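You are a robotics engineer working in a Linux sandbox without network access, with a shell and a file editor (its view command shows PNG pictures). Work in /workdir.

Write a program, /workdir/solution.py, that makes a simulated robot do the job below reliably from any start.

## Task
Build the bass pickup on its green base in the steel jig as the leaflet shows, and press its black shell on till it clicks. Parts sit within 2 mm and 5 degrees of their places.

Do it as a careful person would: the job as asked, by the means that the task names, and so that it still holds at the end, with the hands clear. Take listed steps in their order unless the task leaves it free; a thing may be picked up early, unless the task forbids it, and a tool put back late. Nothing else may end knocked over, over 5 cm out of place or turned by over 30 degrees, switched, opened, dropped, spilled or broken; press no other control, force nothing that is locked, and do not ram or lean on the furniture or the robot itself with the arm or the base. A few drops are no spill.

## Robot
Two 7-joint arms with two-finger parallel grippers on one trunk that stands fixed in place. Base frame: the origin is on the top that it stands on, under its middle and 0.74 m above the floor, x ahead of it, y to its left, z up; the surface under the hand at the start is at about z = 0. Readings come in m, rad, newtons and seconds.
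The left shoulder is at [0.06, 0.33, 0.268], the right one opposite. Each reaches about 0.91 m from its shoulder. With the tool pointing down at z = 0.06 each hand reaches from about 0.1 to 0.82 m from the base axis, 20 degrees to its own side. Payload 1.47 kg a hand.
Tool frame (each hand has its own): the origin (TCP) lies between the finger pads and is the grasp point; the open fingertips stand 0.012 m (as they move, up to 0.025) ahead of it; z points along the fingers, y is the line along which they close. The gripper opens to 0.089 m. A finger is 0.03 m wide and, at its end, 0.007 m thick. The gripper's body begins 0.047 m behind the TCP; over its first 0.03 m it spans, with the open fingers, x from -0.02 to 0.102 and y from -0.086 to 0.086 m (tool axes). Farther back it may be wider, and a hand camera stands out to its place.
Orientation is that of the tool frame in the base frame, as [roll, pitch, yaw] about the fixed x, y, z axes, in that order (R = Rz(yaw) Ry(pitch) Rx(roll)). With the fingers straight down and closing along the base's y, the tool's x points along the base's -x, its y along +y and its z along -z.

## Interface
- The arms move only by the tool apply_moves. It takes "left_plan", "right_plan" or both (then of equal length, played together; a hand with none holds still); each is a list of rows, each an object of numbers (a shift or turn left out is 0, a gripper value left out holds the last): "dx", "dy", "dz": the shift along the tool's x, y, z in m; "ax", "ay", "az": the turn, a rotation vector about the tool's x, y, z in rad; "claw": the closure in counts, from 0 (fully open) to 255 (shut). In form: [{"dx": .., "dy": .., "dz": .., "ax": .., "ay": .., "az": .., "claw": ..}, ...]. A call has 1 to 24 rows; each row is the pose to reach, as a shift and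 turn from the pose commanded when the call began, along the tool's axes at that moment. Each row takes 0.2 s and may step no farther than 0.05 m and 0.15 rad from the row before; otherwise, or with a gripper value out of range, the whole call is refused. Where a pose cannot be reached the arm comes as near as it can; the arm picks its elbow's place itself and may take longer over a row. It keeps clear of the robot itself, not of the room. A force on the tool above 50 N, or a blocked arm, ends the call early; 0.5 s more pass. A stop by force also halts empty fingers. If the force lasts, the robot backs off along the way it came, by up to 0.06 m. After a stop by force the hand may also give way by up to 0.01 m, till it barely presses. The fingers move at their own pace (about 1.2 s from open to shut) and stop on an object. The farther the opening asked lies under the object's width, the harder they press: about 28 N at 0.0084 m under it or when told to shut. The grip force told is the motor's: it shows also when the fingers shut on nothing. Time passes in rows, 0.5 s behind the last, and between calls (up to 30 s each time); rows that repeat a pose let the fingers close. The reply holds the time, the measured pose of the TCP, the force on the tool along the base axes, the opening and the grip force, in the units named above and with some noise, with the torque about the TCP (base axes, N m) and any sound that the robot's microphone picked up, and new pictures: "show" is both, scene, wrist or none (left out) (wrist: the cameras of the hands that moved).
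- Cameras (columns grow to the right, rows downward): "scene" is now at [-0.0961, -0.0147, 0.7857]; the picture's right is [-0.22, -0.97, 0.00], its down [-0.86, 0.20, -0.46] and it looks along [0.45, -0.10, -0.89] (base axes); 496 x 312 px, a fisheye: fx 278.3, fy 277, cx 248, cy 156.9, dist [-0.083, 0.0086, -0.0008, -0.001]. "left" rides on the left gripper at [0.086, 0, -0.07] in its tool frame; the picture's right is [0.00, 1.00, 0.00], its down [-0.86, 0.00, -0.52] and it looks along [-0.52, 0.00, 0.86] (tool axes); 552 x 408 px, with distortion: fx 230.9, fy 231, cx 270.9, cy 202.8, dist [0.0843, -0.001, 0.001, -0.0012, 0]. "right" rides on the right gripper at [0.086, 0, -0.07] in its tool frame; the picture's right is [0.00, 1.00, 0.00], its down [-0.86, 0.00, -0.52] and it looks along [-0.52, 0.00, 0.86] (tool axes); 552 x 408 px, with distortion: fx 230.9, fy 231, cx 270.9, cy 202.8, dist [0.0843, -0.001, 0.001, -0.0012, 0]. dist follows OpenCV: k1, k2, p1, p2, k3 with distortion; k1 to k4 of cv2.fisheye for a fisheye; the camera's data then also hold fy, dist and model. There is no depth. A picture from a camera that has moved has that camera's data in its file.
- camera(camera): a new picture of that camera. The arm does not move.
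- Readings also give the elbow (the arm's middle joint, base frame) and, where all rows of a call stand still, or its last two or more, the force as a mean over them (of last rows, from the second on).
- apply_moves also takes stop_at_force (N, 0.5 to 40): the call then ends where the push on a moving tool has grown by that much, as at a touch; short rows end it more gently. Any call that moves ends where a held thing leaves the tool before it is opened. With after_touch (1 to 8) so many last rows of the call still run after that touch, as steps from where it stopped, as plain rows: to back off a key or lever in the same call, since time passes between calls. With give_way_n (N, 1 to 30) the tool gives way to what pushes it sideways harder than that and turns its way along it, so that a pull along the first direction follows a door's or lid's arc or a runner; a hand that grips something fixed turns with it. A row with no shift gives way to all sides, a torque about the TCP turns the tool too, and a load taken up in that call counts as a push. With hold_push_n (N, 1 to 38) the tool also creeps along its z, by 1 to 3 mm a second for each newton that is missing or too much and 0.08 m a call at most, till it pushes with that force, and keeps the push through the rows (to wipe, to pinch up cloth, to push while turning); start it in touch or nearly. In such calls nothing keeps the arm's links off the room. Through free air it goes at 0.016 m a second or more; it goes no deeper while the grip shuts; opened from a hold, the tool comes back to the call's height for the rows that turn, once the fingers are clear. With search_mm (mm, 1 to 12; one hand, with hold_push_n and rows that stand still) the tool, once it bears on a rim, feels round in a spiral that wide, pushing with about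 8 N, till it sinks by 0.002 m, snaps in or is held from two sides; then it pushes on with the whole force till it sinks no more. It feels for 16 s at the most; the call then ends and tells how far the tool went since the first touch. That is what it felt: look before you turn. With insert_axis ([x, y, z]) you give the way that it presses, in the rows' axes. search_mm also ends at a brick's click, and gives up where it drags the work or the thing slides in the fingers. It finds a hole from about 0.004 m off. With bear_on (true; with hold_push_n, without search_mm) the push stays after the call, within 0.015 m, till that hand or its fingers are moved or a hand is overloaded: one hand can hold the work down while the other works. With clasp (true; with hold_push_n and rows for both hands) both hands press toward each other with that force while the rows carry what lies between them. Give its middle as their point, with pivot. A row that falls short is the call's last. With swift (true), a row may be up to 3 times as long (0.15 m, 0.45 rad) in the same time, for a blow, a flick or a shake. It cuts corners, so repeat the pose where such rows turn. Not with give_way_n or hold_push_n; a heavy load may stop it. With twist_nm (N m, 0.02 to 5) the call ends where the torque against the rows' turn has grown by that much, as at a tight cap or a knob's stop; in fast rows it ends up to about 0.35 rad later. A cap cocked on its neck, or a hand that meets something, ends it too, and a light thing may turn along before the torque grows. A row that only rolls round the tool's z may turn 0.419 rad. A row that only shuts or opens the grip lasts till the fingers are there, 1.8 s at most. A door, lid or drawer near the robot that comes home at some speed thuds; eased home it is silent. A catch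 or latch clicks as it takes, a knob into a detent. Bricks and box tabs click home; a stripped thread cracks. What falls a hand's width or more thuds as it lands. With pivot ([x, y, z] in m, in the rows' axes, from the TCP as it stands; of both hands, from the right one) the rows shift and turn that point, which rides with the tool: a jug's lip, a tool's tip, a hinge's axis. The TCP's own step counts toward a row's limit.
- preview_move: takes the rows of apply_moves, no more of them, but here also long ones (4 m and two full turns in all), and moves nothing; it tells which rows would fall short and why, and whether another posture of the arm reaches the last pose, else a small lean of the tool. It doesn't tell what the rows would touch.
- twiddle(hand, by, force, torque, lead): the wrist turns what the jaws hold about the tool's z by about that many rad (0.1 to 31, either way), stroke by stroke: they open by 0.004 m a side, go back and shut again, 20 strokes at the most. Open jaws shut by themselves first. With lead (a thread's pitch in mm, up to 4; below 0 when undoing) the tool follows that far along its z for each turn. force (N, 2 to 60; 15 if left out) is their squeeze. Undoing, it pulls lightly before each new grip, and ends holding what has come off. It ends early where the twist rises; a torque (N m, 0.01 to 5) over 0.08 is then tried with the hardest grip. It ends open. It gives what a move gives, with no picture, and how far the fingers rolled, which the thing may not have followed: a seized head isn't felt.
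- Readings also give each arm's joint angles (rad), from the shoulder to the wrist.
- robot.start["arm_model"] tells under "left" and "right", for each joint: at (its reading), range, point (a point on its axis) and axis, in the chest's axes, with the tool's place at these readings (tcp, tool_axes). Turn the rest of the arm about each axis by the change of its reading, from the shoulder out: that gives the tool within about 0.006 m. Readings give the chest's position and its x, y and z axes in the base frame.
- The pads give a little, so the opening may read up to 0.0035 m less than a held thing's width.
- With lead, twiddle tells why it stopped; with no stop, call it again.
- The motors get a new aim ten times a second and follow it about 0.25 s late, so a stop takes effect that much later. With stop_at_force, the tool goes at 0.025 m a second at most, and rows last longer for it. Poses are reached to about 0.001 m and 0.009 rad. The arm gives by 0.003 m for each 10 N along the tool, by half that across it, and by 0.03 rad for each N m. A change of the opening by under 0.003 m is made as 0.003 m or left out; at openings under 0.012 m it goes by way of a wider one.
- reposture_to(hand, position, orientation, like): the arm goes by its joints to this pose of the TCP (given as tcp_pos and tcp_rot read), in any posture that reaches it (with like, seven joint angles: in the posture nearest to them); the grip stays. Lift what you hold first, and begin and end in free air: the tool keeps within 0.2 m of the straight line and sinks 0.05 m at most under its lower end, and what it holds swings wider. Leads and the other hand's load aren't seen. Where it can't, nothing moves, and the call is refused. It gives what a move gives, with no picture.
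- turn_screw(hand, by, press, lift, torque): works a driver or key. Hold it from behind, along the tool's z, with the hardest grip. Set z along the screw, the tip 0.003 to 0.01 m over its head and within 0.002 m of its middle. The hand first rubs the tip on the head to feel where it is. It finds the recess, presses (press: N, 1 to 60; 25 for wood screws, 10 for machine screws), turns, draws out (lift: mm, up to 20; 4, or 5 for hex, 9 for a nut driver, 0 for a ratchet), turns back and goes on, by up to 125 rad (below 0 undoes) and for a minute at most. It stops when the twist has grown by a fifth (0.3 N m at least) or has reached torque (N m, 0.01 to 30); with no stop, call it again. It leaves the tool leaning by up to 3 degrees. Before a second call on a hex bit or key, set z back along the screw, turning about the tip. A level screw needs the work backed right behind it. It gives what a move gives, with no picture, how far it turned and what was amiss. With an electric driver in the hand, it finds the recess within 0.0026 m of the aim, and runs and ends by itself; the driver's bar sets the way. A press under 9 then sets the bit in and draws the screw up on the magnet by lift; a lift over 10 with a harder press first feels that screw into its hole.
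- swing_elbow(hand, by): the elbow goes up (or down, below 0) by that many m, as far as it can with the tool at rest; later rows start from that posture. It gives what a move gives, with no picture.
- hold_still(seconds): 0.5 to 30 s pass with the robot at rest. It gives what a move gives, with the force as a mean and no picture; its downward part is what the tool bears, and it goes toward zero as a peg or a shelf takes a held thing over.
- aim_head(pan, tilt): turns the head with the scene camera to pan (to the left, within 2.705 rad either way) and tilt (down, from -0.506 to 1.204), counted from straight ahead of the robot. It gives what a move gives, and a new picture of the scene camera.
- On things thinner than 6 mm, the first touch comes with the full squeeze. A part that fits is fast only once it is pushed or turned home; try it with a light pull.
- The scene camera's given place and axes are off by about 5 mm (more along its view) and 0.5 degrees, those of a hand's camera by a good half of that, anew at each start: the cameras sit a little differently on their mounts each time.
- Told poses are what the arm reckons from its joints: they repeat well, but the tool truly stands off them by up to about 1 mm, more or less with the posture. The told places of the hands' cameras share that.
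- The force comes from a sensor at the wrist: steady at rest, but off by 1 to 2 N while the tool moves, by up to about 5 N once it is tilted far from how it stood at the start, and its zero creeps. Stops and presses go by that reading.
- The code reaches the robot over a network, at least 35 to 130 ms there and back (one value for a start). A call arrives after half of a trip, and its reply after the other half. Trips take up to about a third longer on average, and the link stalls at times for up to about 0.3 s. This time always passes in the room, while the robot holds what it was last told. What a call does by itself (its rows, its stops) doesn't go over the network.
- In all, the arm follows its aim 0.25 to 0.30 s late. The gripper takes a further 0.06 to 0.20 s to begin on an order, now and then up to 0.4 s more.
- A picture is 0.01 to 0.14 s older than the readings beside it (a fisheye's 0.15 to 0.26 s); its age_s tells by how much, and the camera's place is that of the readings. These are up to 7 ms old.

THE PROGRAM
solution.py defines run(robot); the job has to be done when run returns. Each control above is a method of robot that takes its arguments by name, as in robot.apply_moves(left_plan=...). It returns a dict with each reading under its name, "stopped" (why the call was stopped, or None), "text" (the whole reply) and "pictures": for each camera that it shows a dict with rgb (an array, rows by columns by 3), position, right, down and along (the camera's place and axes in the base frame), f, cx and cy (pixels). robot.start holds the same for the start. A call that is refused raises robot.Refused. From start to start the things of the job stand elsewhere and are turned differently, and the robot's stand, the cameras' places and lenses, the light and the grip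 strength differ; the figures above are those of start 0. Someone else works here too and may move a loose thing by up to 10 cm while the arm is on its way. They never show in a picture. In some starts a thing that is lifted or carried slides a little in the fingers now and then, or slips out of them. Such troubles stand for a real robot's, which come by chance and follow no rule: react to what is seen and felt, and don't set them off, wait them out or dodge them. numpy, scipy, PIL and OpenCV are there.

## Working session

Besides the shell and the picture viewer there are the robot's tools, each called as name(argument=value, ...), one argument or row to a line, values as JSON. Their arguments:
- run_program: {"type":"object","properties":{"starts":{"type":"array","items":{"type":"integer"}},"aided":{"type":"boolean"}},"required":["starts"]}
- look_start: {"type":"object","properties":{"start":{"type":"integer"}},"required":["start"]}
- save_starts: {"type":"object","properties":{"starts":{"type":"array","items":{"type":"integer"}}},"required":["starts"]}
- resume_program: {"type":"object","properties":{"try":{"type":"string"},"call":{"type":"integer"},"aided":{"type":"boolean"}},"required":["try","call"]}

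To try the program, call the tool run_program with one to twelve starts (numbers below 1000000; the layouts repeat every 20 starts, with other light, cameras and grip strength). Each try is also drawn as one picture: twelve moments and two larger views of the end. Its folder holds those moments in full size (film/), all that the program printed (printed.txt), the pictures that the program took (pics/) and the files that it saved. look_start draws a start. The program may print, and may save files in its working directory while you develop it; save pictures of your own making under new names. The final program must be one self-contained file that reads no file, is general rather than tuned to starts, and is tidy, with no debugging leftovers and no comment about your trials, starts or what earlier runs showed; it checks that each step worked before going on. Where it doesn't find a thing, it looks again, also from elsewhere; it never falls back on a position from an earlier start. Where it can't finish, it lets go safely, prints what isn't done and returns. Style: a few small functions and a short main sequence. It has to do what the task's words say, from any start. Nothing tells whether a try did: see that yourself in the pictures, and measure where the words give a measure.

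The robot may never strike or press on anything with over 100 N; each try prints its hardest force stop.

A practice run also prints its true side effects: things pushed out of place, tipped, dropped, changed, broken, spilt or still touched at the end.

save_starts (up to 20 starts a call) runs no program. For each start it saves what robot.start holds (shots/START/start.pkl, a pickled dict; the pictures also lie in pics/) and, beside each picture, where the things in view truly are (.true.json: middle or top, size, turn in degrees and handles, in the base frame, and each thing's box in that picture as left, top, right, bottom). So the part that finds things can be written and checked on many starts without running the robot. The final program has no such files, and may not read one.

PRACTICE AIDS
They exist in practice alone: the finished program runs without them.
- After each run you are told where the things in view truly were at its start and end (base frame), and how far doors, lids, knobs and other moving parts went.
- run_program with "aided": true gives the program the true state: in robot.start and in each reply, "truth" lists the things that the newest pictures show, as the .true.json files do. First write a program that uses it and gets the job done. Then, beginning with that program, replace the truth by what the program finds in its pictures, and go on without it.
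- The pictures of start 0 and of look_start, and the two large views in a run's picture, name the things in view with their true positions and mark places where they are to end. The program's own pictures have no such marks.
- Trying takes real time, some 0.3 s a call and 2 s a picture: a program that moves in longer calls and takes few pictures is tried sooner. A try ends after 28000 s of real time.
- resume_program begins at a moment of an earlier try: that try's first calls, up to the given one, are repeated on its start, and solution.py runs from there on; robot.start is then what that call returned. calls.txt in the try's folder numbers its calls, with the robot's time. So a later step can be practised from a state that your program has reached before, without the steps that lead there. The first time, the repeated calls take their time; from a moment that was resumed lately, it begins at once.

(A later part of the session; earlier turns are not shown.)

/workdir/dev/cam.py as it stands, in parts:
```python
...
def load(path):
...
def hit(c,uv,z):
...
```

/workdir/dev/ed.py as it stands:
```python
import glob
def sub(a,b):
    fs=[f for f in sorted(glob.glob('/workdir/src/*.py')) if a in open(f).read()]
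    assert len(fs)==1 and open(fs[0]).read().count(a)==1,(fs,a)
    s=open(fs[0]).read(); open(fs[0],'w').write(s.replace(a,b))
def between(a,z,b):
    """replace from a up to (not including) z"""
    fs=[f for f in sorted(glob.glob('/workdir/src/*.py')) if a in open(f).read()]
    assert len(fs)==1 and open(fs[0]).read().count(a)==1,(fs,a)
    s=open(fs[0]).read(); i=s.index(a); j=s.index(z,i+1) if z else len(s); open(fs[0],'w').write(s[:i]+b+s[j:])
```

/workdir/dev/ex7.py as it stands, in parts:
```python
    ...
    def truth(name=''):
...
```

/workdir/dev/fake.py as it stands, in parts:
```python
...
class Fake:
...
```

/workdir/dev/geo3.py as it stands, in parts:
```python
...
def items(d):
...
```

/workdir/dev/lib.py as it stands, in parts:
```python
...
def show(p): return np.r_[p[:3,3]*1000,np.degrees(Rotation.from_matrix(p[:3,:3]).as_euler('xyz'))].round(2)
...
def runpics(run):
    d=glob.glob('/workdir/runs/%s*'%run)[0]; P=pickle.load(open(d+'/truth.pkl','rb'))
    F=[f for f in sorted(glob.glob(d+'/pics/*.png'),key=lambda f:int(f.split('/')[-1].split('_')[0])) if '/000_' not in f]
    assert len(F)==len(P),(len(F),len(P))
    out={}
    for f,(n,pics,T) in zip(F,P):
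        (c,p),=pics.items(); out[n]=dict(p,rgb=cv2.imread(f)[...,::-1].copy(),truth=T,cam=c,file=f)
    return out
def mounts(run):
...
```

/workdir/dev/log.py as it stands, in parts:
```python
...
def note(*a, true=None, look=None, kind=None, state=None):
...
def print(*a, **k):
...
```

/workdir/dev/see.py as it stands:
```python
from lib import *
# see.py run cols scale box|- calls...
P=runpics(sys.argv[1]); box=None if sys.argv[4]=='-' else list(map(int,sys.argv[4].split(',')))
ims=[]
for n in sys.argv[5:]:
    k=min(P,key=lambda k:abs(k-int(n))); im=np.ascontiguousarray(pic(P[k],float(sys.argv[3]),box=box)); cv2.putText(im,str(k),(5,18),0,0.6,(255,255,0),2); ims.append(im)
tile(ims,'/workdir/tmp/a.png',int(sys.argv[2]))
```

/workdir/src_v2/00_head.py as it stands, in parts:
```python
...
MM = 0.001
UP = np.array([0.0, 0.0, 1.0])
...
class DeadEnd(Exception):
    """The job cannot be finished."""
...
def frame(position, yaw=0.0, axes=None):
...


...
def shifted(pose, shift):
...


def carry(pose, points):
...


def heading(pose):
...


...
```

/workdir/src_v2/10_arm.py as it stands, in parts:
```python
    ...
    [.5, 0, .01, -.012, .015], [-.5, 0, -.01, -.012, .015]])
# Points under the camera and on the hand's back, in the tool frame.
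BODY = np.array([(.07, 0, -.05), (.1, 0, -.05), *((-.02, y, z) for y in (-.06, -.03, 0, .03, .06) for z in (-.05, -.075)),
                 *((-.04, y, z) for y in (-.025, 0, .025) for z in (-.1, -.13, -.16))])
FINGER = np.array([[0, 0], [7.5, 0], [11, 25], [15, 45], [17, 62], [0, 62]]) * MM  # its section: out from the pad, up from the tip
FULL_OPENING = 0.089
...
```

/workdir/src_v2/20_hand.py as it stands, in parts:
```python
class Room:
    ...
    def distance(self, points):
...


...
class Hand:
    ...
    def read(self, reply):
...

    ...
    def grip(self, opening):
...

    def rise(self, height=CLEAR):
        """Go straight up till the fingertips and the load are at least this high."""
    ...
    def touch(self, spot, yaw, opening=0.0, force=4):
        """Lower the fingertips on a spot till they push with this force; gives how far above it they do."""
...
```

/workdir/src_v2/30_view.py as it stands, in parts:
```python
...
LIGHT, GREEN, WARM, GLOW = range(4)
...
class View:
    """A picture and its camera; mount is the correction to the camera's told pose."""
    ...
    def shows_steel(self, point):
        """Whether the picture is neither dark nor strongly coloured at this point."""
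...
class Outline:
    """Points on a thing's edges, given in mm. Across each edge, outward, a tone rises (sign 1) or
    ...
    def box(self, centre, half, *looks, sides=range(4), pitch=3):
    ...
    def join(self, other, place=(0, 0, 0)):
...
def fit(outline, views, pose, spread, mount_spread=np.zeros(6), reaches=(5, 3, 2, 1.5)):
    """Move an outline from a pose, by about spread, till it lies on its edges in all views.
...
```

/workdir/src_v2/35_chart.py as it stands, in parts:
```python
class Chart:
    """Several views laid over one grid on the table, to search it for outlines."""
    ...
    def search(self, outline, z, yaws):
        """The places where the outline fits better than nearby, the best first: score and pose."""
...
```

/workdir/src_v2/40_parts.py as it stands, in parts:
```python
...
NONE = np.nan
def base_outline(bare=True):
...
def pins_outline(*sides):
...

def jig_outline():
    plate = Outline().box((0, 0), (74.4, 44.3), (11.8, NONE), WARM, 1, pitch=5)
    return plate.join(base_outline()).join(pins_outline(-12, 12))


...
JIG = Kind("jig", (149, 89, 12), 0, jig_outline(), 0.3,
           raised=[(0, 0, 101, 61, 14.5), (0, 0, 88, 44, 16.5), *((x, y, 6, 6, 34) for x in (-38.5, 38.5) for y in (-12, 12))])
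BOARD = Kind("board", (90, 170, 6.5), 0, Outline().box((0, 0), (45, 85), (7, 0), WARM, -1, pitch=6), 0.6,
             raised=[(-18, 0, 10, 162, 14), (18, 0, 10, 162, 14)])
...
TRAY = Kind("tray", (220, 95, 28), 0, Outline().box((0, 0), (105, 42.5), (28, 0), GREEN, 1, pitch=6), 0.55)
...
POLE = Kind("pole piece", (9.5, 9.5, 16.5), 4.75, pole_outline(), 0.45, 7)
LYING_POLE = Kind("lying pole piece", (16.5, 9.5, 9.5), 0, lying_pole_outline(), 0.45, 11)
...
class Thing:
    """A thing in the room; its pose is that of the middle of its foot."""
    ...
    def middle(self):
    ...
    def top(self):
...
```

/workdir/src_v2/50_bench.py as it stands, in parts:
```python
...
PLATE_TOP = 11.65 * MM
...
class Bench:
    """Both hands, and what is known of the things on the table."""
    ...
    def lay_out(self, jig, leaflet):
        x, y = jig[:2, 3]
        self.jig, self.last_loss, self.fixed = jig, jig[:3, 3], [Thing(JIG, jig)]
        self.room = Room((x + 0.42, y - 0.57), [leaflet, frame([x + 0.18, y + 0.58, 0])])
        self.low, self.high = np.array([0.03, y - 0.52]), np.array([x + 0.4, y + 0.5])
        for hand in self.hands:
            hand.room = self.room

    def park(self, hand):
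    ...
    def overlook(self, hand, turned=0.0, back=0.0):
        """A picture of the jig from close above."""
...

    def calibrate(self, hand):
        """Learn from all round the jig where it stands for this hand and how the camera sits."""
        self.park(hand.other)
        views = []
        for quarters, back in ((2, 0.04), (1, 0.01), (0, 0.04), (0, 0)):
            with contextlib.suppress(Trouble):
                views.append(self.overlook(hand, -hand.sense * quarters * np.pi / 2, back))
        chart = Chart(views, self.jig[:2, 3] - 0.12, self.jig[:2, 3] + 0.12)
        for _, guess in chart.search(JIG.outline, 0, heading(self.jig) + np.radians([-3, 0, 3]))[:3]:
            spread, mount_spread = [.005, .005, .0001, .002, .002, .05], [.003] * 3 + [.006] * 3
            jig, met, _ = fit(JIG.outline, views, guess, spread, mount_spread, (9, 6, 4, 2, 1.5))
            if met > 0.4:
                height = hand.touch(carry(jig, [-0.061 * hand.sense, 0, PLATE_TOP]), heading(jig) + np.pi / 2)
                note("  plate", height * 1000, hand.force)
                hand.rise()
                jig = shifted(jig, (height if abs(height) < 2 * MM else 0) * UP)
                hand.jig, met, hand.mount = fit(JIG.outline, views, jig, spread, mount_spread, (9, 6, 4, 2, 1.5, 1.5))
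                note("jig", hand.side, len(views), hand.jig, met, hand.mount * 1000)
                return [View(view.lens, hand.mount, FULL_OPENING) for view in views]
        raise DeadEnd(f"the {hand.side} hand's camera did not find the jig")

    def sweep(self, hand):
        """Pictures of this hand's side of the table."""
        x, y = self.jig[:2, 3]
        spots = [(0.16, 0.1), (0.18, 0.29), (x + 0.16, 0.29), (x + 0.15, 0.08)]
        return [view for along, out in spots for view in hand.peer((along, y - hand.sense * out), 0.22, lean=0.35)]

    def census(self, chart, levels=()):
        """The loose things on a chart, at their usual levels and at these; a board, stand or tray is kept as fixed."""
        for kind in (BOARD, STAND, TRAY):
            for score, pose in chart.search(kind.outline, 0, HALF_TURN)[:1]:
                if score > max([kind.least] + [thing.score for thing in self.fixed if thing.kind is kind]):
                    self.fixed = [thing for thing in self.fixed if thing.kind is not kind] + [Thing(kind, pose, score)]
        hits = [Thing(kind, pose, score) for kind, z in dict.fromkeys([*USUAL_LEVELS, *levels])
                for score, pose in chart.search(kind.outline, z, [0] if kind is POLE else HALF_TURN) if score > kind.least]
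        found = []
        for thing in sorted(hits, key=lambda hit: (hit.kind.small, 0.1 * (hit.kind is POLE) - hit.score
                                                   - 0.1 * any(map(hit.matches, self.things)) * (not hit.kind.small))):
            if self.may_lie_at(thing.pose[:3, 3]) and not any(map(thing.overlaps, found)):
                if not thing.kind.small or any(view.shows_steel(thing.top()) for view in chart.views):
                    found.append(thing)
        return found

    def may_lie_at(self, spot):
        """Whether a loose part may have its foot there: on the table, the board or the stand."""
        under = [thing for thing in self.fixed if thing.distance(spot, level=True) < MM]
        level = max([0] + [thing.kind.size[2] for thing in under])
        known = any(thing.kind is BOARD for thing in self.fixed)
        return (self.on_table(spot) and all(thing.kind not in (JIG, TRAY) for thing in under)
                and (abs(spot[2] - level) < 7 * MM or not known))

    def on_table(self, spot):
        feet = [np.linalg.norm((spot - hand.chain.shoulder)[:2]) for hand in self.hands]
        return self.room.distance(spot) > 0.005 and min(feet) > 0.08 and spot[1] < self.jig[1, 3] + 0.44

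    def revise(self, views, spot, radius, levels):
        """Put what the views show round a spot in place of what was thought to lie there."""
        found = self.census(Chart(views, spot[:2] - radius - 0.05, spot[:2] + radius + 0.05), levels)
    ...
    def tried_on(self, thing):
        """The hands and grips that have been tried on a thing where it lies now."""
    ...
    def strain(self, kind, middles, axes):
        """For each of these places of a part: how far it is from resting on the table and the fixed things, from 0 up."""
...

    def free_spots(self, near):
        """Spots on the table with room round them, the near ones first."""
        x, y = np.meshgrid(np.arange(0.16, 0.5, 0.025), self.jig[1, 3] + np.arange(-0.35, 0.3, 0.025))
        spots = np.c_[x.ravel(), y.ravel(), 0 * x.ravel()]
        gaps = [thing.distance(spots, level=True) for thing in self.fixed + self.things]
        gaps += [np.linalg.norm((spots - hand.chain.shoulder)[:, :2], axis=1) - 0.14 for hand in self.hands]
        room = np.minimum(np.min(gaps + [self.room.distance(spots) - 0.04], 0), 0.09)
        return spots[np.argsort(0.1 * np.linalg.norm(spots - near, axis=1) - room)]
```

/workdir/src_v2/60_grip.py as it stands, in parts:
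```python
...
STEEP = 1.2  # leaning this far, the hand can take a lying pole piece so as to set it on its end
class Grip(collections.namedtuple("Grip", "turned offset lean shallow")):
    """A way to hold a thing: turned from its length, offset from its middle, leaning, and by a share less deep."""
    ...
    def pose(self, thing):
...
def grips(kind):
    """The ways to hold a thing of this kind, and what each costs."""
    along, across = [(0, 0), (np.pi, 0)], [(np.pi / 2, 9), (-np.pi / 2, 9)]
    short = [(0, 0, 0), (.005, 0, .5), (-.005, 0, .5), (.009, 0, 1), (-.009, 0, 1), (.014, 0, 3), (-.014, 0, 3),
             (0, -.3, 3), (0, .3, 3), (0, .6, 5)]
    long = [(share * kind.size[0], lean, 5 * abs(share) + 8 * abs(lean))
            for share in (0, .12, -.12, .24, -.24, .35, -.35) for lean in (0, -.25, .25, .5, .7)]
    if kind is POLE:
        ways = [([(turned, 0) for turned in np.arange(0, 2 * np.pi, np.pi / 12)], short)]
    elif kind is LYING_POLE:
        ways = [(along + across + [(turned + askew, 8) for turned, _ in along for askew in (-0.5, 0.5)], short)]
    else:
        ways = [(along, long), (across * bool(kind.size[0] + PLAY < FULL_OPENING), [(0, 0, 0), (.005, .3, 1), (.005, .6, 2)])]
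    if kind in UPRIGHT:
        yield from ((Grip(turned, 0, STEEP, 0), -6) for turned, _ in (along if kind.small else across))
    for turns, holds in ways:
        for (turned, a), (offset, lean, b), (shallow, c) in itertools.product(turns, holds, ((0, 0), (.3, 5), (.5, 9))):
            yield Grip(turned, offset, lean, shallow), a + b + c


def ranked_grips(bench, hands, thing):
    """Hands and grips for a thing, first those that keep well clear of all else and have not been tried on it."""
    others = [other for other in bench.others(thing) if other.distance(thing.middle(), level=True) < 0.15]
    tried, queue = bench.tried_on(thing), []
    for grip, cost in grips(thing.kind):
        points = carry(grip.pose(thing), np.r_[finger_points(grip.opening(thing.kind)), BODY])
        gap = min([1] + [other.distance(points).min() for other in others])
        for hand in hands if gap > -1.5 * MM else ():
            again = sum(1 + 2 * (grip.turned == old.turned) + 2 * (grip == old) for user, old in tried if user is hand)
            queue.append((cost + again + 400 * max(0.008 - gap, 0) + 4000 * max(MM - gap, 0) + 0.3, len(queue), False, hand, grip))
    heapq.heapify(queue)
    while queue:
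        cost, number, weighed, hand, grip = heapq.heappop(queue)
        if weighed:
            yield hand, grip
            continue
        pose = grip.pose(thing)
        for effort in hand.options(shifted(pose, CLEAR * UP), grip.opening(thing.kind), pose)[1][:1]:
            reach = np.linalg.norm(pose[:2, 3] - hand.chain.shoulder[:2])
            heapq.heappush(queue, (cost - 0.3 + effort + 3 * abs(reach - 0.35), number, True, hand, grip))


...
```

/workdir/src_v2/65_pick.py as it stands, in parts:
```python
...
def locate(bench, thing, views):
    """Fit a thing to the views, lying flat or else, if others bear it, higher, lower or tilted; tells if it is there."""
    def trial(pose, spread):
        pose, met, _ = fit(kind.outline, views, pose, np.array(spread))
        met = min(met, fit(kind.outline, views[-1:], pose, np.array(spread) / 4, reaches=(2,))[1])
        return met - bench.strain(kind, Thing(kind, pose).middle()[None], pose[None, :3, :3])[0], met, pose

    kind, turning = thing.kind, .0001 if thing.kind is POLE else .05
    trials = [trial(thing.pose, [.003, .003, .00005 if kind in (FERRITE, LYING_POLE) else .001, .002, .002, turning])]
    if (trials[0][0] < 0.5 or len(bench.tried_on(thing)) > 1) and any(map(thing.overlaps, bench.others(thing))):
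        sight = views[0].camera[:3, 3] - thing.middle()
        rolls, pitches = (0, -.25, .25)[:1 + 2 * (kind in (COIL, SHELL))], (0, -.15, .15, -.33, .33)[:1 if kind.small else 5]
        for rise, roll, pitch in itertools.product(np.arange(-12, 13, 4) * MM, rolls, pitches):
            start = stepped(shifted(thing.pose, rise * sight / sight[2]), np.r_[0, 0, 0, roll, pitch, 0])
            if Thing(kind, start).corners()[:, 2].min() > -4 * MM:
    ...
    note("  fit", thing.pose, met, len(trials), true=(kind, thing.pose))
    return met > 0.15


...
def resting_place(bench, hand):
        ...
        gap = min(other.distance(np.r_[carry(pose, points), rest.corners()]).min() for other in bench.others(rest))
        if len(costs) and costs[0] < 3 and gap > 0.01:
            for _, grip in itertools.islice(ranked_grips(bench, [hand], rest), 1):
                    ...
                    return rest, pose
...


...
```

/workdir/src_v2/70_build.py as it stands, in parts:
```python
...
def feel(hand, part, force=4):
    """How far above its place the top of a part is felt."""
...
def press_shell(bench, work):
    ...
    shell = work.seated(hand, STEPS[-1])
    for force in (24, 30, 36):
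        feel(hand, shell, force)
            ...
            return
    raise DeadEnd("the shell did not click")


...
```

View /workdir/tmp/a.png

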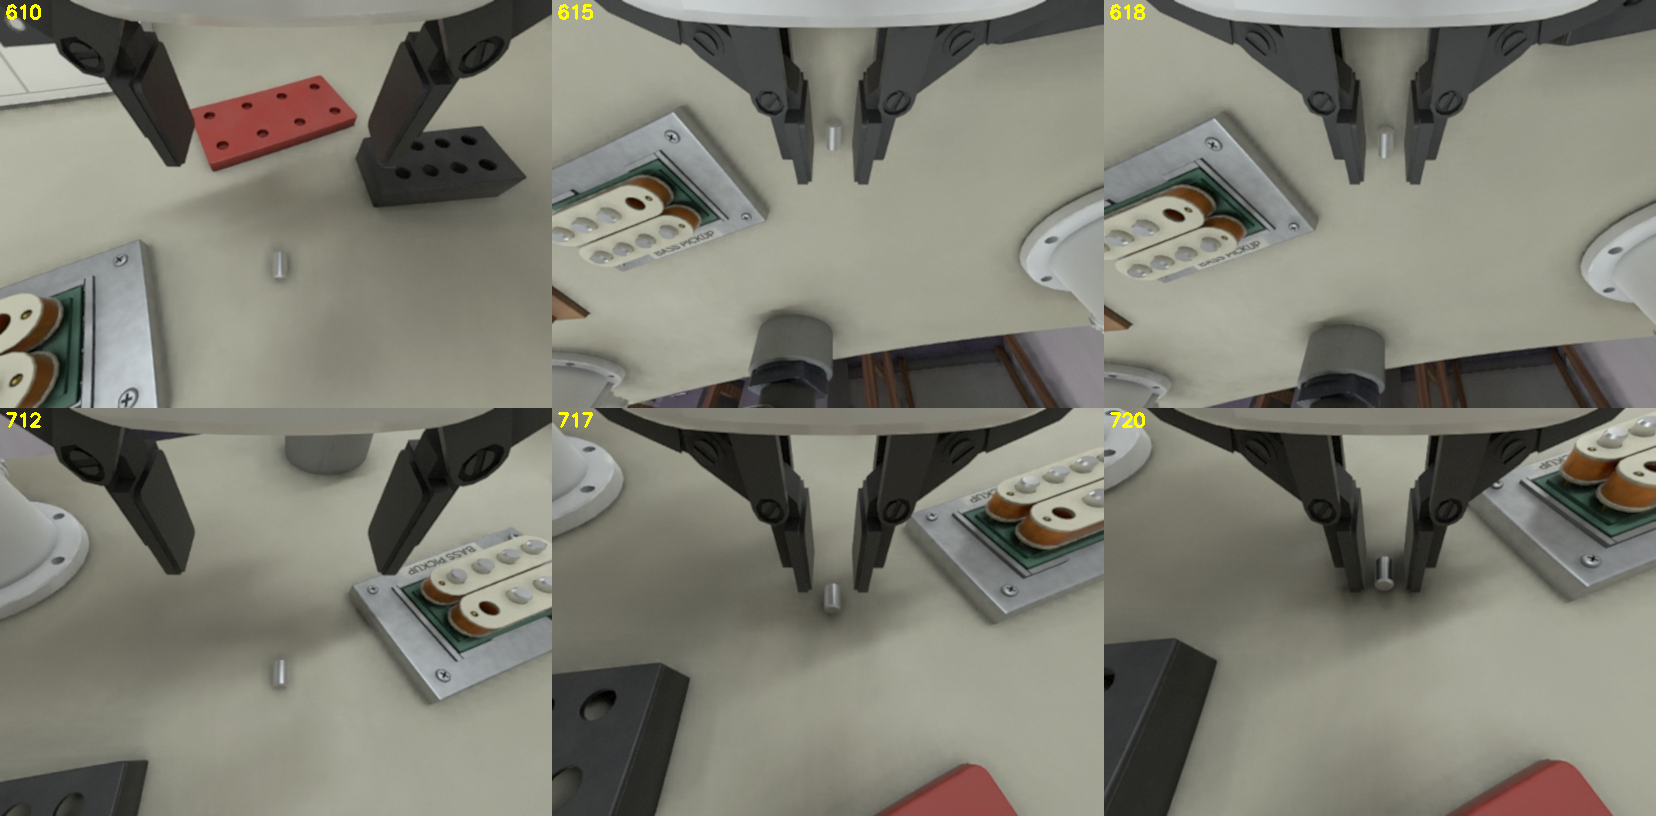

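```bash
cd /workdir/dev; cat > e2.py <<'E'
from ed import *
between('''BODY = np.array(''','''FINGER = np.array''','''BODY = np.array([(.07, 0, -.05), (.1, 0, -.05), *((-.02, y, z) for y in (-.06, -.03, 0, .03, .06) for z in (-.05, -.075)),
                 *((0.4 * z - .012, y, z) for y in (-.04, -.02, 0, .02, .04) for z in (-.09, -.115, -.14, -.165, -.19))])
''')
sub('''# Points under the camera and on the hand's back, in the tool frame.''','''# Points under the camera and along the back of the hand and the wrist, in the tool frame.''')
between('''        found = []
        for thing in sorted(hits''','''    def on_table(self, spot):''','''        found = []
        for thing in sorted(filter(self.may_lie, hits), key=lambda hit: (hit.kind.small, -self.merit(hit))):
            if not any(map(thing.overlaps, found)):
                if not thing.kind.small or any(view.shows_steel(thing.top()) for view in chart.views):
                    found.append(thing)
        return found

    def merit(self, thing):
        """Of several things seen in one place, the one with the most merit is believed."""
        known = not thing.kind.small and any(map(thing.matches, self.things))
        return thing.score + 0.1 * known - 0.1 * (thing.kind is POLE) - 0.3 * min(self.strain_of(thing), 0.6)

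    def may_lie(self, thing):
        """Whether a loose part may have its foot there: on the table, the board or the stand."""
        spot = thing.pose[:3, 3]
        under = [other for other in self.fixed if other.distance(spot, level=True) < MM]
        levels = [height for other in under for height in other.kind.boxes[:, 4]] or [0]
        known = any(other.kind is BOARD for other in self.fixed)
        return (self.on_table(spot) and all(other.kind not in (JIG, TRAY) for other in under)
                and (np.abs(spot[2] - np.array(levels)).min() < 7.5 * MM or not known))

''')
sub('''    def free_spots(self, near):''','''    def strain_of(self, thing):
        return self.strain(thing.kind, thing.middle()[None], thing.pose[None, :3, :3])[0]

    def free_spots(self, near):''')
sub('''met - bench.strain(kind, Thing(kind, pose).middle()[None], pose[None, :3, :3])[0], met, pose''','''met - bench.strain_of(Thing(kind, pose)), met, pose''')
sub('''    return met > 0.15
''','''    return met > 0.15 or kind is LYING_POLE
''')
sub('''Grip(turned, 0, STEEP, 0), -6)''','''Grip(turned, 0, STEEP, 0), -12)''')
sub('''            again = sum(1 + 2 * (grip.turned == old.turned) + 2 * (grip == old) for user, old in tried if user is hand)
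''','''            again = sum(1 + 2 * (grip.turned == old.turned) + (grip == old) * (20 if grip.lean == STEEP else 2)
                        for user, old in tried if user is hand)
''')
sub('''        if len(costs) and costs[0] < 3 and gap > 0.01:''','''        if len(costs) and costs[0] < 3 and gap > 0.01 and not bench.tried_on(rest):''')
between('''    for force in (24, 30, 36):''','''    raise DeadEnd("the shell did not click")''','''    loose = feel(hand, shell)
    for force in (24, 30, 36):
        hand.rise()
        feel(hand, shell, force)
        hand.rise()
        height = feel(hand, shell)
        if height < (max(0.9 * MM, loose - 0.6 * MM) if hand.clicked or hand.other.clicked else 0.4 * MM):
            return hand.rise()
''')
E
python e2.py; cat > ce.py <<'E'
# census offline on the survey pictures of runs
from lib import *
import lib
KINDS={k.name:k for k in list(globals().values()) if isinstance(k,Kind)}
from fake import Fake
NAMES = {"keeper bar": "keeper", "ferrite bar": "ferrite", "coil": "coil", "shell": "shell","pole piece":"pole p"}
for d in [d for a in sys.argv[1:] for d in sorted(glob.glob('/workdir/runs/%s*'%a))]:
    run=d.split('/')[-1]; P=runpics(run); M=mounts(run); L=open(d+'/log.txt').read().split('\n')
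    n0=int([l for l in L if ' stock ' in l][0].split()[0]); n1=[l for l in L if ' STEP ' in l][0].split()[0]
    S=pickle.load(open(d+'/state_%s.pkl'%n1,'rb')); b=Bench(Fake(0)); b.lay_out(S['jig'],S['leaflet'])
    use=[k for k in P if k<=n0 and P[k]['cam']!='scene']
    T={(t['name'],tuple(t['centre'])):t for k in use for t in P[k]['truth'] if any(n in t['name'] for n in NAMES.values())}
    found=b.census(Chart([View(P[k],M[P[k]['cam']],0.089) for k in use],b.low,b.high))
    bad=[(t.kind.name,show(t.pose)[:3].round(0),round(float(t.score),2)) for t in found if not any(NAMES.get(t.kind.name,'?') in u['name'] and np.linalg.norm(u['centre']-t.middle())<.006 for u in T.values())]
    miss=[(u['name'],u['centre']) for u in T.values() if not any(NAMES.get(t.kind.name,'?') in u['name'] and np.linalg.norm(u['centre']-t.middle())<.006 for t in found)]
    print(run,len(found),[(t.kind.name,round(float(t.score),2)) for t in b.fixed[1:]],'false',bad,'missed',miss,flush=True)
E
sed -i "s|d=glob.glob('/workdir/runs/%s\*'%run)\[0\]|d=sorted(glob.glob('/workdir/runs/%s*'%run))[0]|" lib.py; python ce.py 030
```

```text
030_start21 14 [('board', 0.87), ('stand', 0.95), ('tray', 0.77)] false [] missed []
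030_start22 14 [('board', 0.88), ('stand', 0.95), ('tray', 0.76)] false [] missed []
030_start23 13 [('board', 0.87), ('stand', 0.92), ('tray', 0.62)] false [] missed [('pole piece', [0.531, -0.258, 0.008])]
030_start24 14 [('board', 0.88), ('stand', 0.94)] false [] missed []
030_start25 14 [('board', 0.86), ('stand', 0.92)] false [] missed [('pole piece', [0.219, 0.134, 0.008])]
030_start28 14 [('board', 0.85), ('stand', 0.95), ('tray', 0.74)] false [] missed []
030_start32 14 [('board', 0.84), ('stand', 0.95), ('tray', 0.75)] false [] missed []
030_start33 13 [('board', 0.84), ('stand', 0.94), ('tray', 0.55)] false [] missed [('pole piece', [0.005, -0.112, 0.008])]
030_start35 14 [('board', 0.88), ('stand', 0.92), ('tray', 0.61)] false [] missed []
030_start39 6 [('stand', 0.82)] false [('shell', array([336., 124.,   0.]), 0.65)] missed [('ferrite bar', [0.096, 0.157, 0.018]), ('keeper bar', [0.151, 0.161, 0.018]), ('keeper bar', [0.205, 0.164, 0.018]), ('pickup coil', [0.093, 0.048, 0.006]), ('pole piece', [0.381, -0.145, 0.008]), ('pole piece', [0.378, -0.039, 0.008]), ('pickup shell', [0.33, 0.124, 0.011]), ('pole piece', [0.141, -0.112, 0.008]), ('pole piece', [0.271, -0.092, 0.008])]
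```

```bash
cd /workdir; head -70 runs/030_start39/log.txt | grep -v REFUSED | cut -c1-250 | head -36; cd dev; python - <<'E'
from lib import *
P=runpics('030_start33')
for n,p in P.items():
    for t in p['truth']:
        if 'pole p' in t['name'] and t['centre'][0]<0.1: print(n,p['cam'],t['centre'],end='; ')
import json
print()
for s in range(20):
    T={}
    for f in glob.glob('/workdir/shots/%d/pics/*.true.json'%s):
        J=json.load(open(f)); J=J if isinstance(J,list) else J.get('things',J)
        for t in J:
            if 'pole p' in t['name']: T[tuple(t['centre'])]=1
    print(s,len(T),min(c[0] for c in T),end=' | ')
E
```

```text
1 scene (0.48 0.64)
15   plate 0.04 [-0.2 -0.2 0.5]
16 jig right 4 <190.4 -10.2 0.0|-0.1 0.0 -90.0> 0.70 [0.1 0.5 -0.8 -6.1 1.9 2.8]
39   plate 0.05 [-0.1 -0.4 0.7]
40 jig left 4 <196.3 -14.4 0.1|-0.0 0.0 -90.2> 0.41 [1.5 -1.5 2.3 0.0 -1.1 1.7]
49 stock ((coil <204.0 -287.2 0.0|0.0 0.0 18.0> 0.81) (shel <336.0 123.8 0.0|0.0 0.0 27.0> 0.65) (pole <385.5 -335.2 0.0|0.0 0.0 0.0> 0.67) (pole <196.5 -168.7 0.0|0.0 0.0 0.0> 0.62) (pole <108.0 -200.2 0.0|0.0 0.0 0.0> 0.50) (pole <324.0 -108.7 0.0|
57 STEP 0 keeper bar
62 round ((keep <212.5 164.8 14.0|0.0 0.0 93.0> 0.92) (pole <277.0 -93.2 0.0|0.0 0.0 0.0> 0.74) (pole <125.5 19.3 0.0|0.0 0.0 0.0> 0.51))
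64 !! the keeper bar is no longer at [0.213 0.165 0.014]
66 round ((keep <153.0 165.3 7.0|0.0 0.0 93.0> 0.92) (keep <210.0 169.8 7.0|0.0 0.0 93.0> 0.91) (shel <336.0 129.3 0.0|0.0 0.0 27.0> 0.74) (keep <91.5 160.8 0.0|0.0 0.0 93.0> 0.72))
68 pick keeper bar left <145.0 161.8 7.0|0.0 0.0 93.0> 0.87 180.00 0 0.00 -0.25
73   fit <145.4 153.1 15.6|0.0 1.9 93.7> 0.72 25 TRUE [7.5 -6.1 -1.4] yaw 0 tilt 0
73 pick keeper bar left <145.4 153.1 15.6|0.0 1.9 93.7> 0.87 0.00 0 -15.84 0.25
78   fit <145.2 155.0 15.5|0.0 1.9 93.5> 0.16 33 TRUE [5.6 -6.2 -1.3] yaw 0 tilt 0
81   down [0.3 0.0 0.1] [-0.2 -0.3 0.2] False
82 !! the fingers missed the keeper bar
87   lost [([0.15, 0.161, 0.018], 0.014, -97.0, 0), ([0.205, 0.165, 0.018], 0.014, -86.0, 0)]
95   shows 1 0.05 TRUE [175.3 -2.5 -0.6] yaw 4 tilt 0
95   stray keeper bar <112.9 93.5 3.9|0.0 5.8 -83.8> -0.00 TRUE [-63.8 44.1 3.6] yaw -13 tilt 0
101 round ((keep <213.1 171.1 7.0|0.0 0.0 93.0> 0.91) (keep <156.1 168.1 7.0|0.0 0.0 84.0> 0.88) (coil <97.6 54.1 0.0|0.0 0.0 117.0> 0.87) (keep <97.6 162.1 0.0|0.0 0.0 93.0> 0.72))
103 pick keeper bar left <202.1 170.6 7.0|0.0 0.0 93.0> 0.91 90.00 0 5.00 0.30
108   fit <199.6 170.4 16.0|-0.1 -2.3 94.4> 0.79 25 TRUE [-5.8 -4.9 -1.8] yaw -0 tilt 0
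108 pick keeper bar left <199.6 170.4 16.0|-0.1 -2.3 94.4> 0.91 0.00 0 0.00 0
114   fit <199.9 170.8 14.8|-0.1 -2.3 94.4> 0.01 34 TRUE [-6.2 -4.7 -0.6] yaw -0 tilt 0
114 !! the keeper bar is no longer under the hand
119   lost [([0.15, 0.161, 0.018], 0.014, -97.0, 0), ([0.205, 0.165, 0.018], 0.014, -86.0, 0)]
126   shows 0 0.01 TRUE [171.2 28.5 -0.7] yaw -7 tilt 0
126   stray keeper bar <113.0 -113.0 0.8|0.0 -2.2 80.5> -0.01 TRUE [276.7 8.7 2.5] yaw 2 tilt 0
132 round ((keep <212.5 166.2 7.0|0.0 0.0 93.0> 0.93) (keep <154.0 163.2 7.0|0.0 0.0 84.0> 0.91))
134 pick keeper bar left <210.5 168.7 7.0|0.0 0.0 93.0> 0.92 180.00 0 0.00 -0.25
139   fit <210.4 168.7 9.8|-0.0 0.0 93.7> 0.21 25 TRUE [-3.4 5.6 4.2] yaw 0 tilt 0
142   down [-0.1 -0.1 -3.3] [0.1 0.0 1.1] True
147   put <310.0 239.8 0.0|0.0 0.0 -86.3> [-0.4 0.1 0.0] [-0.4 -0.1 1.1] 8.80
152 pick keeper bar left <315.5 242.3 0.0|0.0 0.0 93.0> 0.83 0.00 0 0.00 0
157   fit <315.2 242.1 -1.1|-0.0 -0.0 93.6> 0.92 1 TRUE [-5.7 5.5 1.1] yaw 0 tilt 0
160   down [0.3 0.6 0.4] [0.1 0.2 0.4] False
7 right [0.005, -0.112, 0.008]; 11 right [0.005, -0.112, 0.008]; 18 right [0.005, -0.112, 0.008]; 20 right [0.005, -0.112, 0.008]; 31 left [0.005, -0.112, 0.008]; 53 right [0.005, -0.112, 0.008]; 55 right [0.005, -0.112, 0.008]; 70 left [0.005, -0.112, 0.008]; 74 right [0.005, -0.112, 0.008]; 78 left [0.005, -0.112, 0.008]; 81 left [0.005, -0.112, 0.008]; 83 left [0.005, -0.112, 0.008]; 88 left [0.005, -0.112, 0.008]; 93 left [0.005, -0.112, 0.008]; 96 left [0.005, -0.112, 0.008]; 100 left [0.005, -0.112, 0.008]; 102 left [0.005, -0.112, 0.008]; 112 right [0.005, -0.112, 0.008]; 139 right [0.005, -0.112, 0.008]; 149 right [0.005, -0.112, 0.008]; 173 left [0.005, -0.112, 0.008]; 178 right [0.005, -0.112, 0.008]; 180 right [0.005, -0.112,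 0.008]; 183 right [0.005, -0.112, 0.008]; 185 right [0.005, -0.112, 0.008]; 187 right [0.005, -0.112, 0.008]; 192 right [0.005, -0.112, 0.008]; 197 right [0.005, -0.112, 0.008]; 199 right [0.005, -0.112, 0.008]; 201 right [0.005, -0.112, 0.008]; 204 right [0.005, -0.112, 0.008]; 223 right [0.005, -0.112, 0.008]; 
0 5 0.305 | 1 7 0.342 | 2 7 0.263 | 3 8 0.252 | 4 5 0.317 | 5 4 0.244 | 6 3 0.357 | 7 4 0.322 | 8 6 0.207 | 9 8 0.297 | 10 5 0.304 | 11 5 0.308 | 12 4 0.309 | 13 4 0.27 | 14 5 0.292 | 15 8 0.274 | 16 6 0.23 | 17 4 0.292 | 18 6 0.272 | 19 3 0.378 | 
```

```bash
cd /workdir/dev; python - <<'E'
from lib import *
import collections,os
R=collections.defaultdict(dict)
for f in sorted(glob.glob('/workdir/runs/*/truth.pkl')):
    s=int(f.split('start')[-1].split('/')[0])
    try: P=pickle.load(open(f,'rb'))
    except Exception: continue
    if len(P)<20 or 'scene' not in P[0][1]: continue
    T={}
    for n,p,tr in P:
        if n<50:
            for t in tr:
                if 'pole p' in t['name']: T[tuple(t['centre'][:2])]=1
    R[s%20][f.split('/')[-2]]=sorted(T)
for s in sorted(R):
    for r,T in list(R[s].items())[-2:]: print(s,r,len(T),[t for t in T if t[0]<0.17 or t[1]<-0.4 or t[1]>0.25])
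print(os.listdir('/workdir/tmp')[:40]); print(glob.glob('/workdir/runs/*/*.pkl')[:3])
E
```

```text
0 014_start0 8 [(0.109, -0.001), (0.126, 0.045)]
1 016_start1 8 []
1 030_start21 8 []
2 016_start2 8 [(0.121, 0.153)]
2 030_start22 8 [(0.121, 0.153)]
3 016_start3 8 []
3 030_start23 8 []
4 029_start4 8 [(0.155, -0.255), (0.459, -0.452)]
4 030_start24 8 [(0.155, -0.255), (0.459, -0.452)]
5 027_start5 9 [(0.1, -0.193), (0.124, 0.07)]
5 030_start25 9 [(0.101, -0.193), (0.124, 0.07)]
6 027_start6 8 [(0.165, -0.184)]
6 029_start6 8 [(0.165, -0.184)]
7 023_start7 8 [(0.128, 0.048), (0.15, -0.057)]
8 027_start8 8 []
8 030_start28 8 []
9 027_start9 8 []
9 029_start9 8 []
10 023_start10 8 [(0.11, -0.179)]
10 029_start10 8 [(0.11, -0.179)]
11 023_start11 8 [(0.129, -0.178)]
12 027_start12 8 []
12 030_start32 8 []
13 030_start33 8 [(0.005, -0.112), (0.125, -0.085), (0.134, -0.189)]
14 029_start14 8 []
15 030_start35 8 []
16 029_start16 8 []
19 030_start39 8 [(0.108, -0.2), (0.141, -0.112)]
['scenes0.png', 'a.png', 'c.png', 'jig.pkl', 'scenes1.png', 'm0.npy', 'b.png']
['/workdir/runs/029_start4/state_58.pkl', '/workdir/runs/029_start4/state_198.pkl', '/workdir/runs/029_start4/state_267.pkl']
```

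```bash
cd /workdir/dev; cat > cal.py <<'E'
from lib import *
for d in [d for a in sys.argv[1:] for d in sorted(glob.glob('/workdir/runs/%s*'%a))]:
    run=d.split('/')[-1]; P=runpics(run); L=[l.split() for l in open(d+'/log.txt')]
    for w in L:
        if w[1]!='jig': continue
        n=int(w[0]); use=[k for k in P if k<n and P[k]['cam']==w[2]][-int(w[3]):]; views=[View(P[k],opening=0.089) for k in use]
        c=np.array([t['centre'] for k in use for t in P[k]['truth'] if 'pickup base' in t['name']][0])
        chart=Chart(views,c[:2]-.12,c[:2]+.12); out=[]
        for sc,g in chart.search(JIG.outline,0,-np.pi/2+np.radians([-3,0,3]))[:3]:
            jig,met,m=fit(JIG.outline,views,g,[.005,.005,.0001,.002,.002,.05],[.003]*3+[.006]*3,(9,6,4,2,1.5))
            out.append('%.2f %s -> %s %.2f'%(sc,((g[:2,3]-c[:2])*1000).round(0),((jig[:2,3]-c[:2])*1000).round(0),met))
        print(run[4:],w[2][0],' | '.join(out))
E
python cal.py 030_start39 030_start33 030_start35 030_start21 030_start25; python see.py 030_start39 2 1.3 - 28 31 33 35
```

```text
start39 r 0.63 [0. 0.] -> [-1. -0.] 0.70 | 0.31 [  0. -28.] -> [ -1. -28.] 0.27 | 0.30 [ 0. 35.] -> [-1. 31.] 0.27
start39 l 0.42 [ 5. -3.] -> [ 5. -4.] 0.40 | 0.41 [-4. -3.] -> [-3. -1.] 0.50 | 0.34 [5. 5.] -> [4. 5.] 0.33
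start33 r 0.59 [2. 0.] -> [1. 0.] 0.76 | 0.33 [ 2. 11.] -> [0. 9.] 0.40 | 0.33 [  2. -12.] -> [  0. -10.] 0.40
start33 l 0.50 [-1.  3.] -> [-1.  0.] 0.77 | 0.24 [ -1. -33.] -> [ -1. -36.] 0.28 | 0.23 [-1. 35.] -> [-1. 34.] 0.28
start35 r 0.53 [0. 0.] -> [-1.  0.] 0.69 | 0.27 [  0. -28.] -> [ -1. -27.] 0.27 | 0.11 [27.  0.] -> [23.  0.] 0.23
start35 l 0.44 [0. 2.] -> [1. 0.] 0.82 | 0.25 [  0. -12.] -> [  1. -11.] 0.39 | 0.20 [-13.   2.] -> [-15.   1.] 0.18
start21 r 0.72 [0. 0.] -> [-1. -1.] 0.75 | 0.46 [ 0. 11.] -> [-1. 12.] 0.36 | 0.45 [  0. -12.] -> [-1. -9.] 0.38
start21 l 0.65 [0. 2.] -> [0. 0.] 0.81 | 0.40 [ 0. -9.] -> [ 0. -8.] 0.40 | 0.28 [ 0. 33.] -> [ 0. 35.] 0.31
start25 r 0.50 [-3.  2.] -> [ 1. -0.] 0.74 | 0.29 [ -1. -10.] -> [  0. -11.] 0.38 | 0.25 [-3. 23.] -> [-2. 23.] 0.25
start25 l 0.72 [0. 0.] -> [-1.  0.] 0.79 | 0.45 [  0. -10.] -> [-1. -9.] 0.42 | 0.32 [ -1. -34.] -> [ -1. -34.] 0.31
```

View /workdir/tmp/a.png

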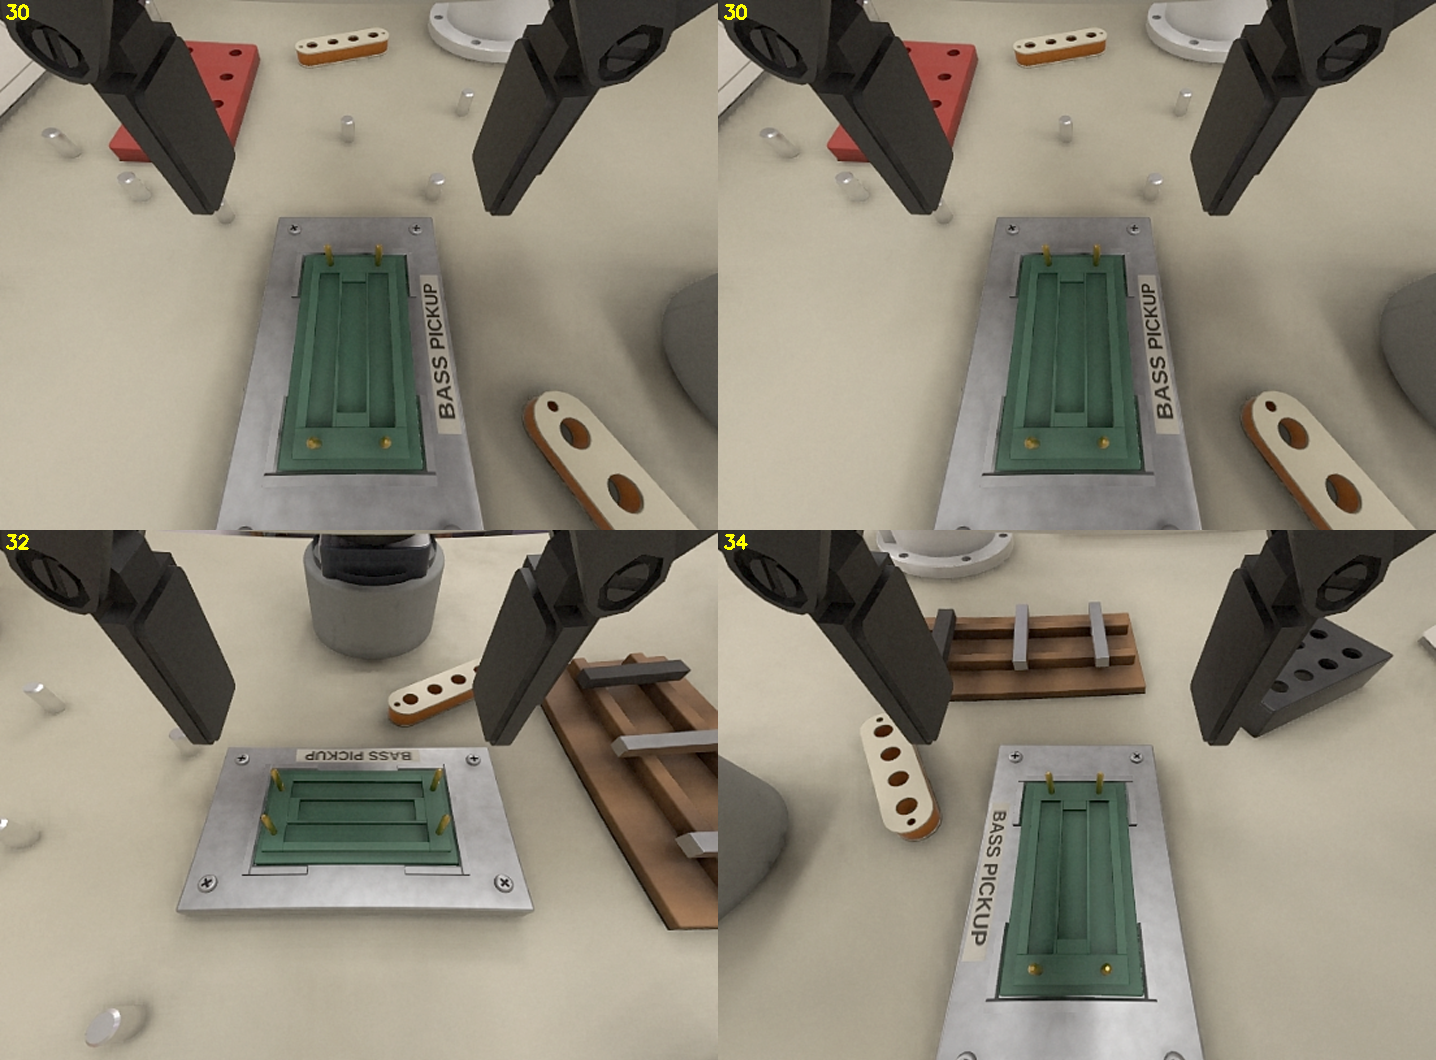

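```bash
cd /workdir/dev; cat > cal2.py <<'E'
from lib import *
import time
rng=np.random.default_rng(1)
coarse=Outline().box((0, 0), (74.4, 44.3), (11.8, NONE), WARM, 1, pitch=5).join(base_outline(False))
SP,MS=[.005,.005,.0001,.002,.002,.05],[.003]*3+[.006]*3
res=[]
for d in [d for a in sys.argv[1:] for d in sorted(glob.glob('/workdir/runs/%s*'%a))]:
    run=d.split('/')[-1]; P=runpics(run); L=[l.split() for l in open(d+'/log.txt')]
    for w in L:
        if w[1]!='jig': continue
        n=int(w[0]); use=[k for k in P if k<n and P[k]['cam']==w[2]][-int(w[3]):]
        c=np.array([t['centre'] for k in use for t in P[k]['truth'] if 'pickup base' in t['name']][0]); out=[]
        for trial in range(3):
            m0=rng.normal(0,1,6)*np.r_[[.003]*3,[.005]*3]*(trial>0)
            views=[View(P[k],m0,opening=0.089) for k in use]
            g=frame([*(c[:2]+rng.normal(0,.004,2)),0],-np.pi/2+rng.normal(0,.02))
            jig,met,m=fit(coarse,views,g,SP,MS,(30,20,14,9,6))
            jig,met2,m2=fit(JIG.outline,[View(P[k],m0+m,opening=0.089) for k in use],jig,SP,MS,(6,4,2,1.5))
            out.append('%s %.2f'%(((jig[:2,3]-c[:2])*1000).round(0),met2)); res.append(met2)
            if trial==0: out.append(str(((m+m2)*1000).round(1)))
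        print(run[4:],w[2][0],' | '.join(out),flush=True)
print(np.sort(res)[:8])
E
python cal2.py 030
```

```text
start21 r [-1. -1.] 0.75 | [-0.3 -0.  -0.4 -6.2  1.7  0.3] | [-1. -1.] 0.75 | [-1. -1.] 0.75
start21 l [0. 0.] 0.81 | [ 2.3 -1.1  2.1 -4.2 -5.4  1.8] | [0. 0.] 0.81 | [0. 0.] 0.81
start22 r [ 1. -0.] 0.74 | [ -0.5   0.2   8.5 -10.3   3.1  -4. ] | [ 1. -0.] 0.73 | [ 1. -0.] 0.73
start22 l [-1.  0.] 0.79 | [ 1.6  0.6  2.3  3.4 -1.2 -1.7] | [-1.  0.] 0.79 | [-1.  0.] 0.79
start23 r [-0.  1.] 0.74 | [  0.1   1.7  -1.   -5.    2.1 -10.2] | [-0.  1.] 0.74 | [-0.  1.] 0.74
start23 l [ 0. -0.] 0.79 | [-0.  -1.3 -2.5 -2.  -1.6  2.5] | [ 0. -0.] 0.78 | [ 0. -0.] 0.78
start24 r [-0. -1.] 0.74 | [-2.3 -0.3  2.9 -2.5  6.3 -3.7] | [-0. -1.] 0.74 | [-0. -1.] 0.74
start24 l [-1.  1.] 0.76 | [ -1.1   1.    1.9   3.2  -1.5 -11.5] | [-1.  1.] 0.76 | [-1.  1.] 0.76
start25 r [ 1. -0.] 0.74 | [ 2.8 -0.1  1.5  0.9  1.9  2.3] | [ 1. -0.] 0.74 | [ 1. -0.] 0.74
start25 l [-1.  0.] 0.79 | [-0.6  0.5  1.8 -3.8  3.6  1.8] | [-1.  0.] 0.79 | [-1.  0.] 0.79
start28 r [-1.  1.] 0.80 | [-1.7  2.8 -0.4 -0.8 -1.   0.3] | [-1.  1.] 0.80 | [-1.  0.] 0.80
start28 l [0. 0.] 0.80 | [-1.1  1.   2.6 -5.5  4.4 -6.5] | [0. 0.] 0.80 | [0. 0.] 0.80
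start32 r [ 0. -1.] 0.75 | [ 0.2  1.4 -2.2 -1.8 -0.7  2.8] | [ 0. -1.] 0.74 | [ 0. -1.] 0.75
start32 l [-1.  0.] 0.78 | [  1.1  -1.   -3.6 -13.1  -0.5  10.8] | [-1.  0.] 0.78 | [-1.  0.] 0.79
start33 r [1. 0.] 0.77 | [ -2.3  -0.4   0.5  -1.7   3.7 -12.6] | [1. 0.] 0.77 | [1. 0.] 0.77
start33 l [-1.  0.] 0.78 | [ 0.5 -2.2  6.7 -3.8 -1.9  2.4] | [-1.  0.] 0.78 | [-1.  0.] 0.78
start35 r [-1.  0.] 0.69 | [-2.5  1.  -1.7 -5.6  8.2 -0.5] | [-1.  0.] 0.69 | [-1.  0.] 0.70
start35 l [1. 0.] 0.83 | [ 1.8 -2.4 -0.1 -2.3  0.8  3.3] | [1. 0.] 0.83 | [1. 0.] 0.83
start39 r [-1. -0.] 0.71 | [-0.1  0.1 -0.7 -9.   2.9  4.4] | [-1. -0.] 0.72 | [-1. -0.] 0.71
start39 l [-0.  1.] 0.82 | [-3.9  2.5  4.9 -3.3 -1.9 -2.9] | [-0.  1.] 0.82 | [-0.  1.] 0.82
[0.692 0.695 0.697 0.711 0.714 0.72  0.729 0.734]
```

```bash
cd /workdir/dev; cat > e3.py <<'E'
from ed import *
sub('''def jig_outline():
    plate = Outline().box((0, 0), (74.4, 44.3), (11.8, NONE), WARM, 1, pitch=5)
    return plate.join(base_outline()).join(pins_outline(-12, 12))
''','''def jig_outline(fine=True):
    jig = Outline().box((0, 0), (74.4, 44.3), (11.8, NONE), WARM, 1, pitch=5).join(base_outline(bare=fine))
    return jig.join(pins_outline(-12, 12)) if fine else jig
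''')
between('''    def calibrate(self, hand):''','''    def sweep(self, hand):''','''    def calibrate(self, hand):
        """Learn from all round the jig where it stands for this hand and how the camera sits."""
        def refine(outline, reaches):
            spreads = [.005, .005, .0001, .002, .002, .05], [.003] * 3 + [.006] * 3
            hand.jig, met, change = fit(outline, corrected(), hand.jig, *spreads, reaches)
            hand.mount = hand.mount + change
            return met

        def corrected():
            return [View(view.lens, hand.mount, FULL_OPENING) for view in views]

        self.park(hand.other)
        views = []
        for quarters, back in ((2, 0.04), (1, 0.01), (0, 0.04), (0, 0)):
            with contextlib.suppress(Trouble):
                views.append(self.overlook(hand, -hand.sense * quarters * np.pi / 2, back))
        chart = Chart(views, self.jig[:2, 3] - 0.12, self.jig[:2, 3] + 0.12)
        for _, guess in chart.search(JIG.outline, 0, heading(self.jig) + np.radians([-3, 0, 3]))[:4]:
            hand.jig, hand.mount = guess, np.zeros(6)
            refine(jig_outline(fine=False), (30, 20, 14, 9, 6))
            if refine(JIG.outline, (6, 4, 2, 1.5)) > 0.55:
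                height = hand.touch(carry(hand.jig, [-0.061 * hand.sense, 0, PLATE_TOP]), heading(hand.jig) + np.pi / 2)
                note("  plate", height * 1000, hand.force)
                hand.rise()
                hand.jig = shifted(hand.jig, (height if abs(height) < 2 * MM else 0) * UP)
                met = refine(JIG.outline, (4, 2, 1.5, 1.5))
                note("jig", hand.side, len(views), hand.jig, met, hand.mount * 1000)
                return corrected()
        raise DeadEnd(f"the {hand.side} hand's camera did not find the jig")

''')
sub('''np.array([0.03, y - 0.52])''','''np.array([-0.07, y - 0.52])''')
E
python e3.py; python ce.py 030 | grep -v start39;  python see.py 030_start33 3 1 - 7 18 20 31 53 180
```

```text
030_start21 14 [('board', 0.86), ('stand', 0.95), ('tray', 0.77)] false [] missed []
030_start22 14 [('board', 0.86), ('stand', 0.95), ('tray', 0.77)] false [] missed []
030_start23 13 [('board', 0.87), ('stand', 0.92), ('tray', 0.63)] false [] missed [('pole piece', [0.531, -0.258, 0.008])]
030_start24 14 [('board', 0.88), ('stand', 0.94)] false [] missed []
030_start25 14 [('board', 0.85), ('stand', 0.93)] false [] missed [('pole piece', [0.219, 0.134, 0.008])]
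030_start28 14 [('board', 0.84), ('stand', 0.95), ('tray', 0.75)] false [] missed []
030_start32 14 [('board', 0.83), ('stand', 0.95), ('tray', 0.76)] false [] missed []
030_start33 14 [('board', 0.84), ('stand', 0.94), ('tray', 0.56)] false [] missed []
030_start35 14 [('board', 0.88), ('stand', 0.92), ('tray', 0.62)] false [] missed []
```

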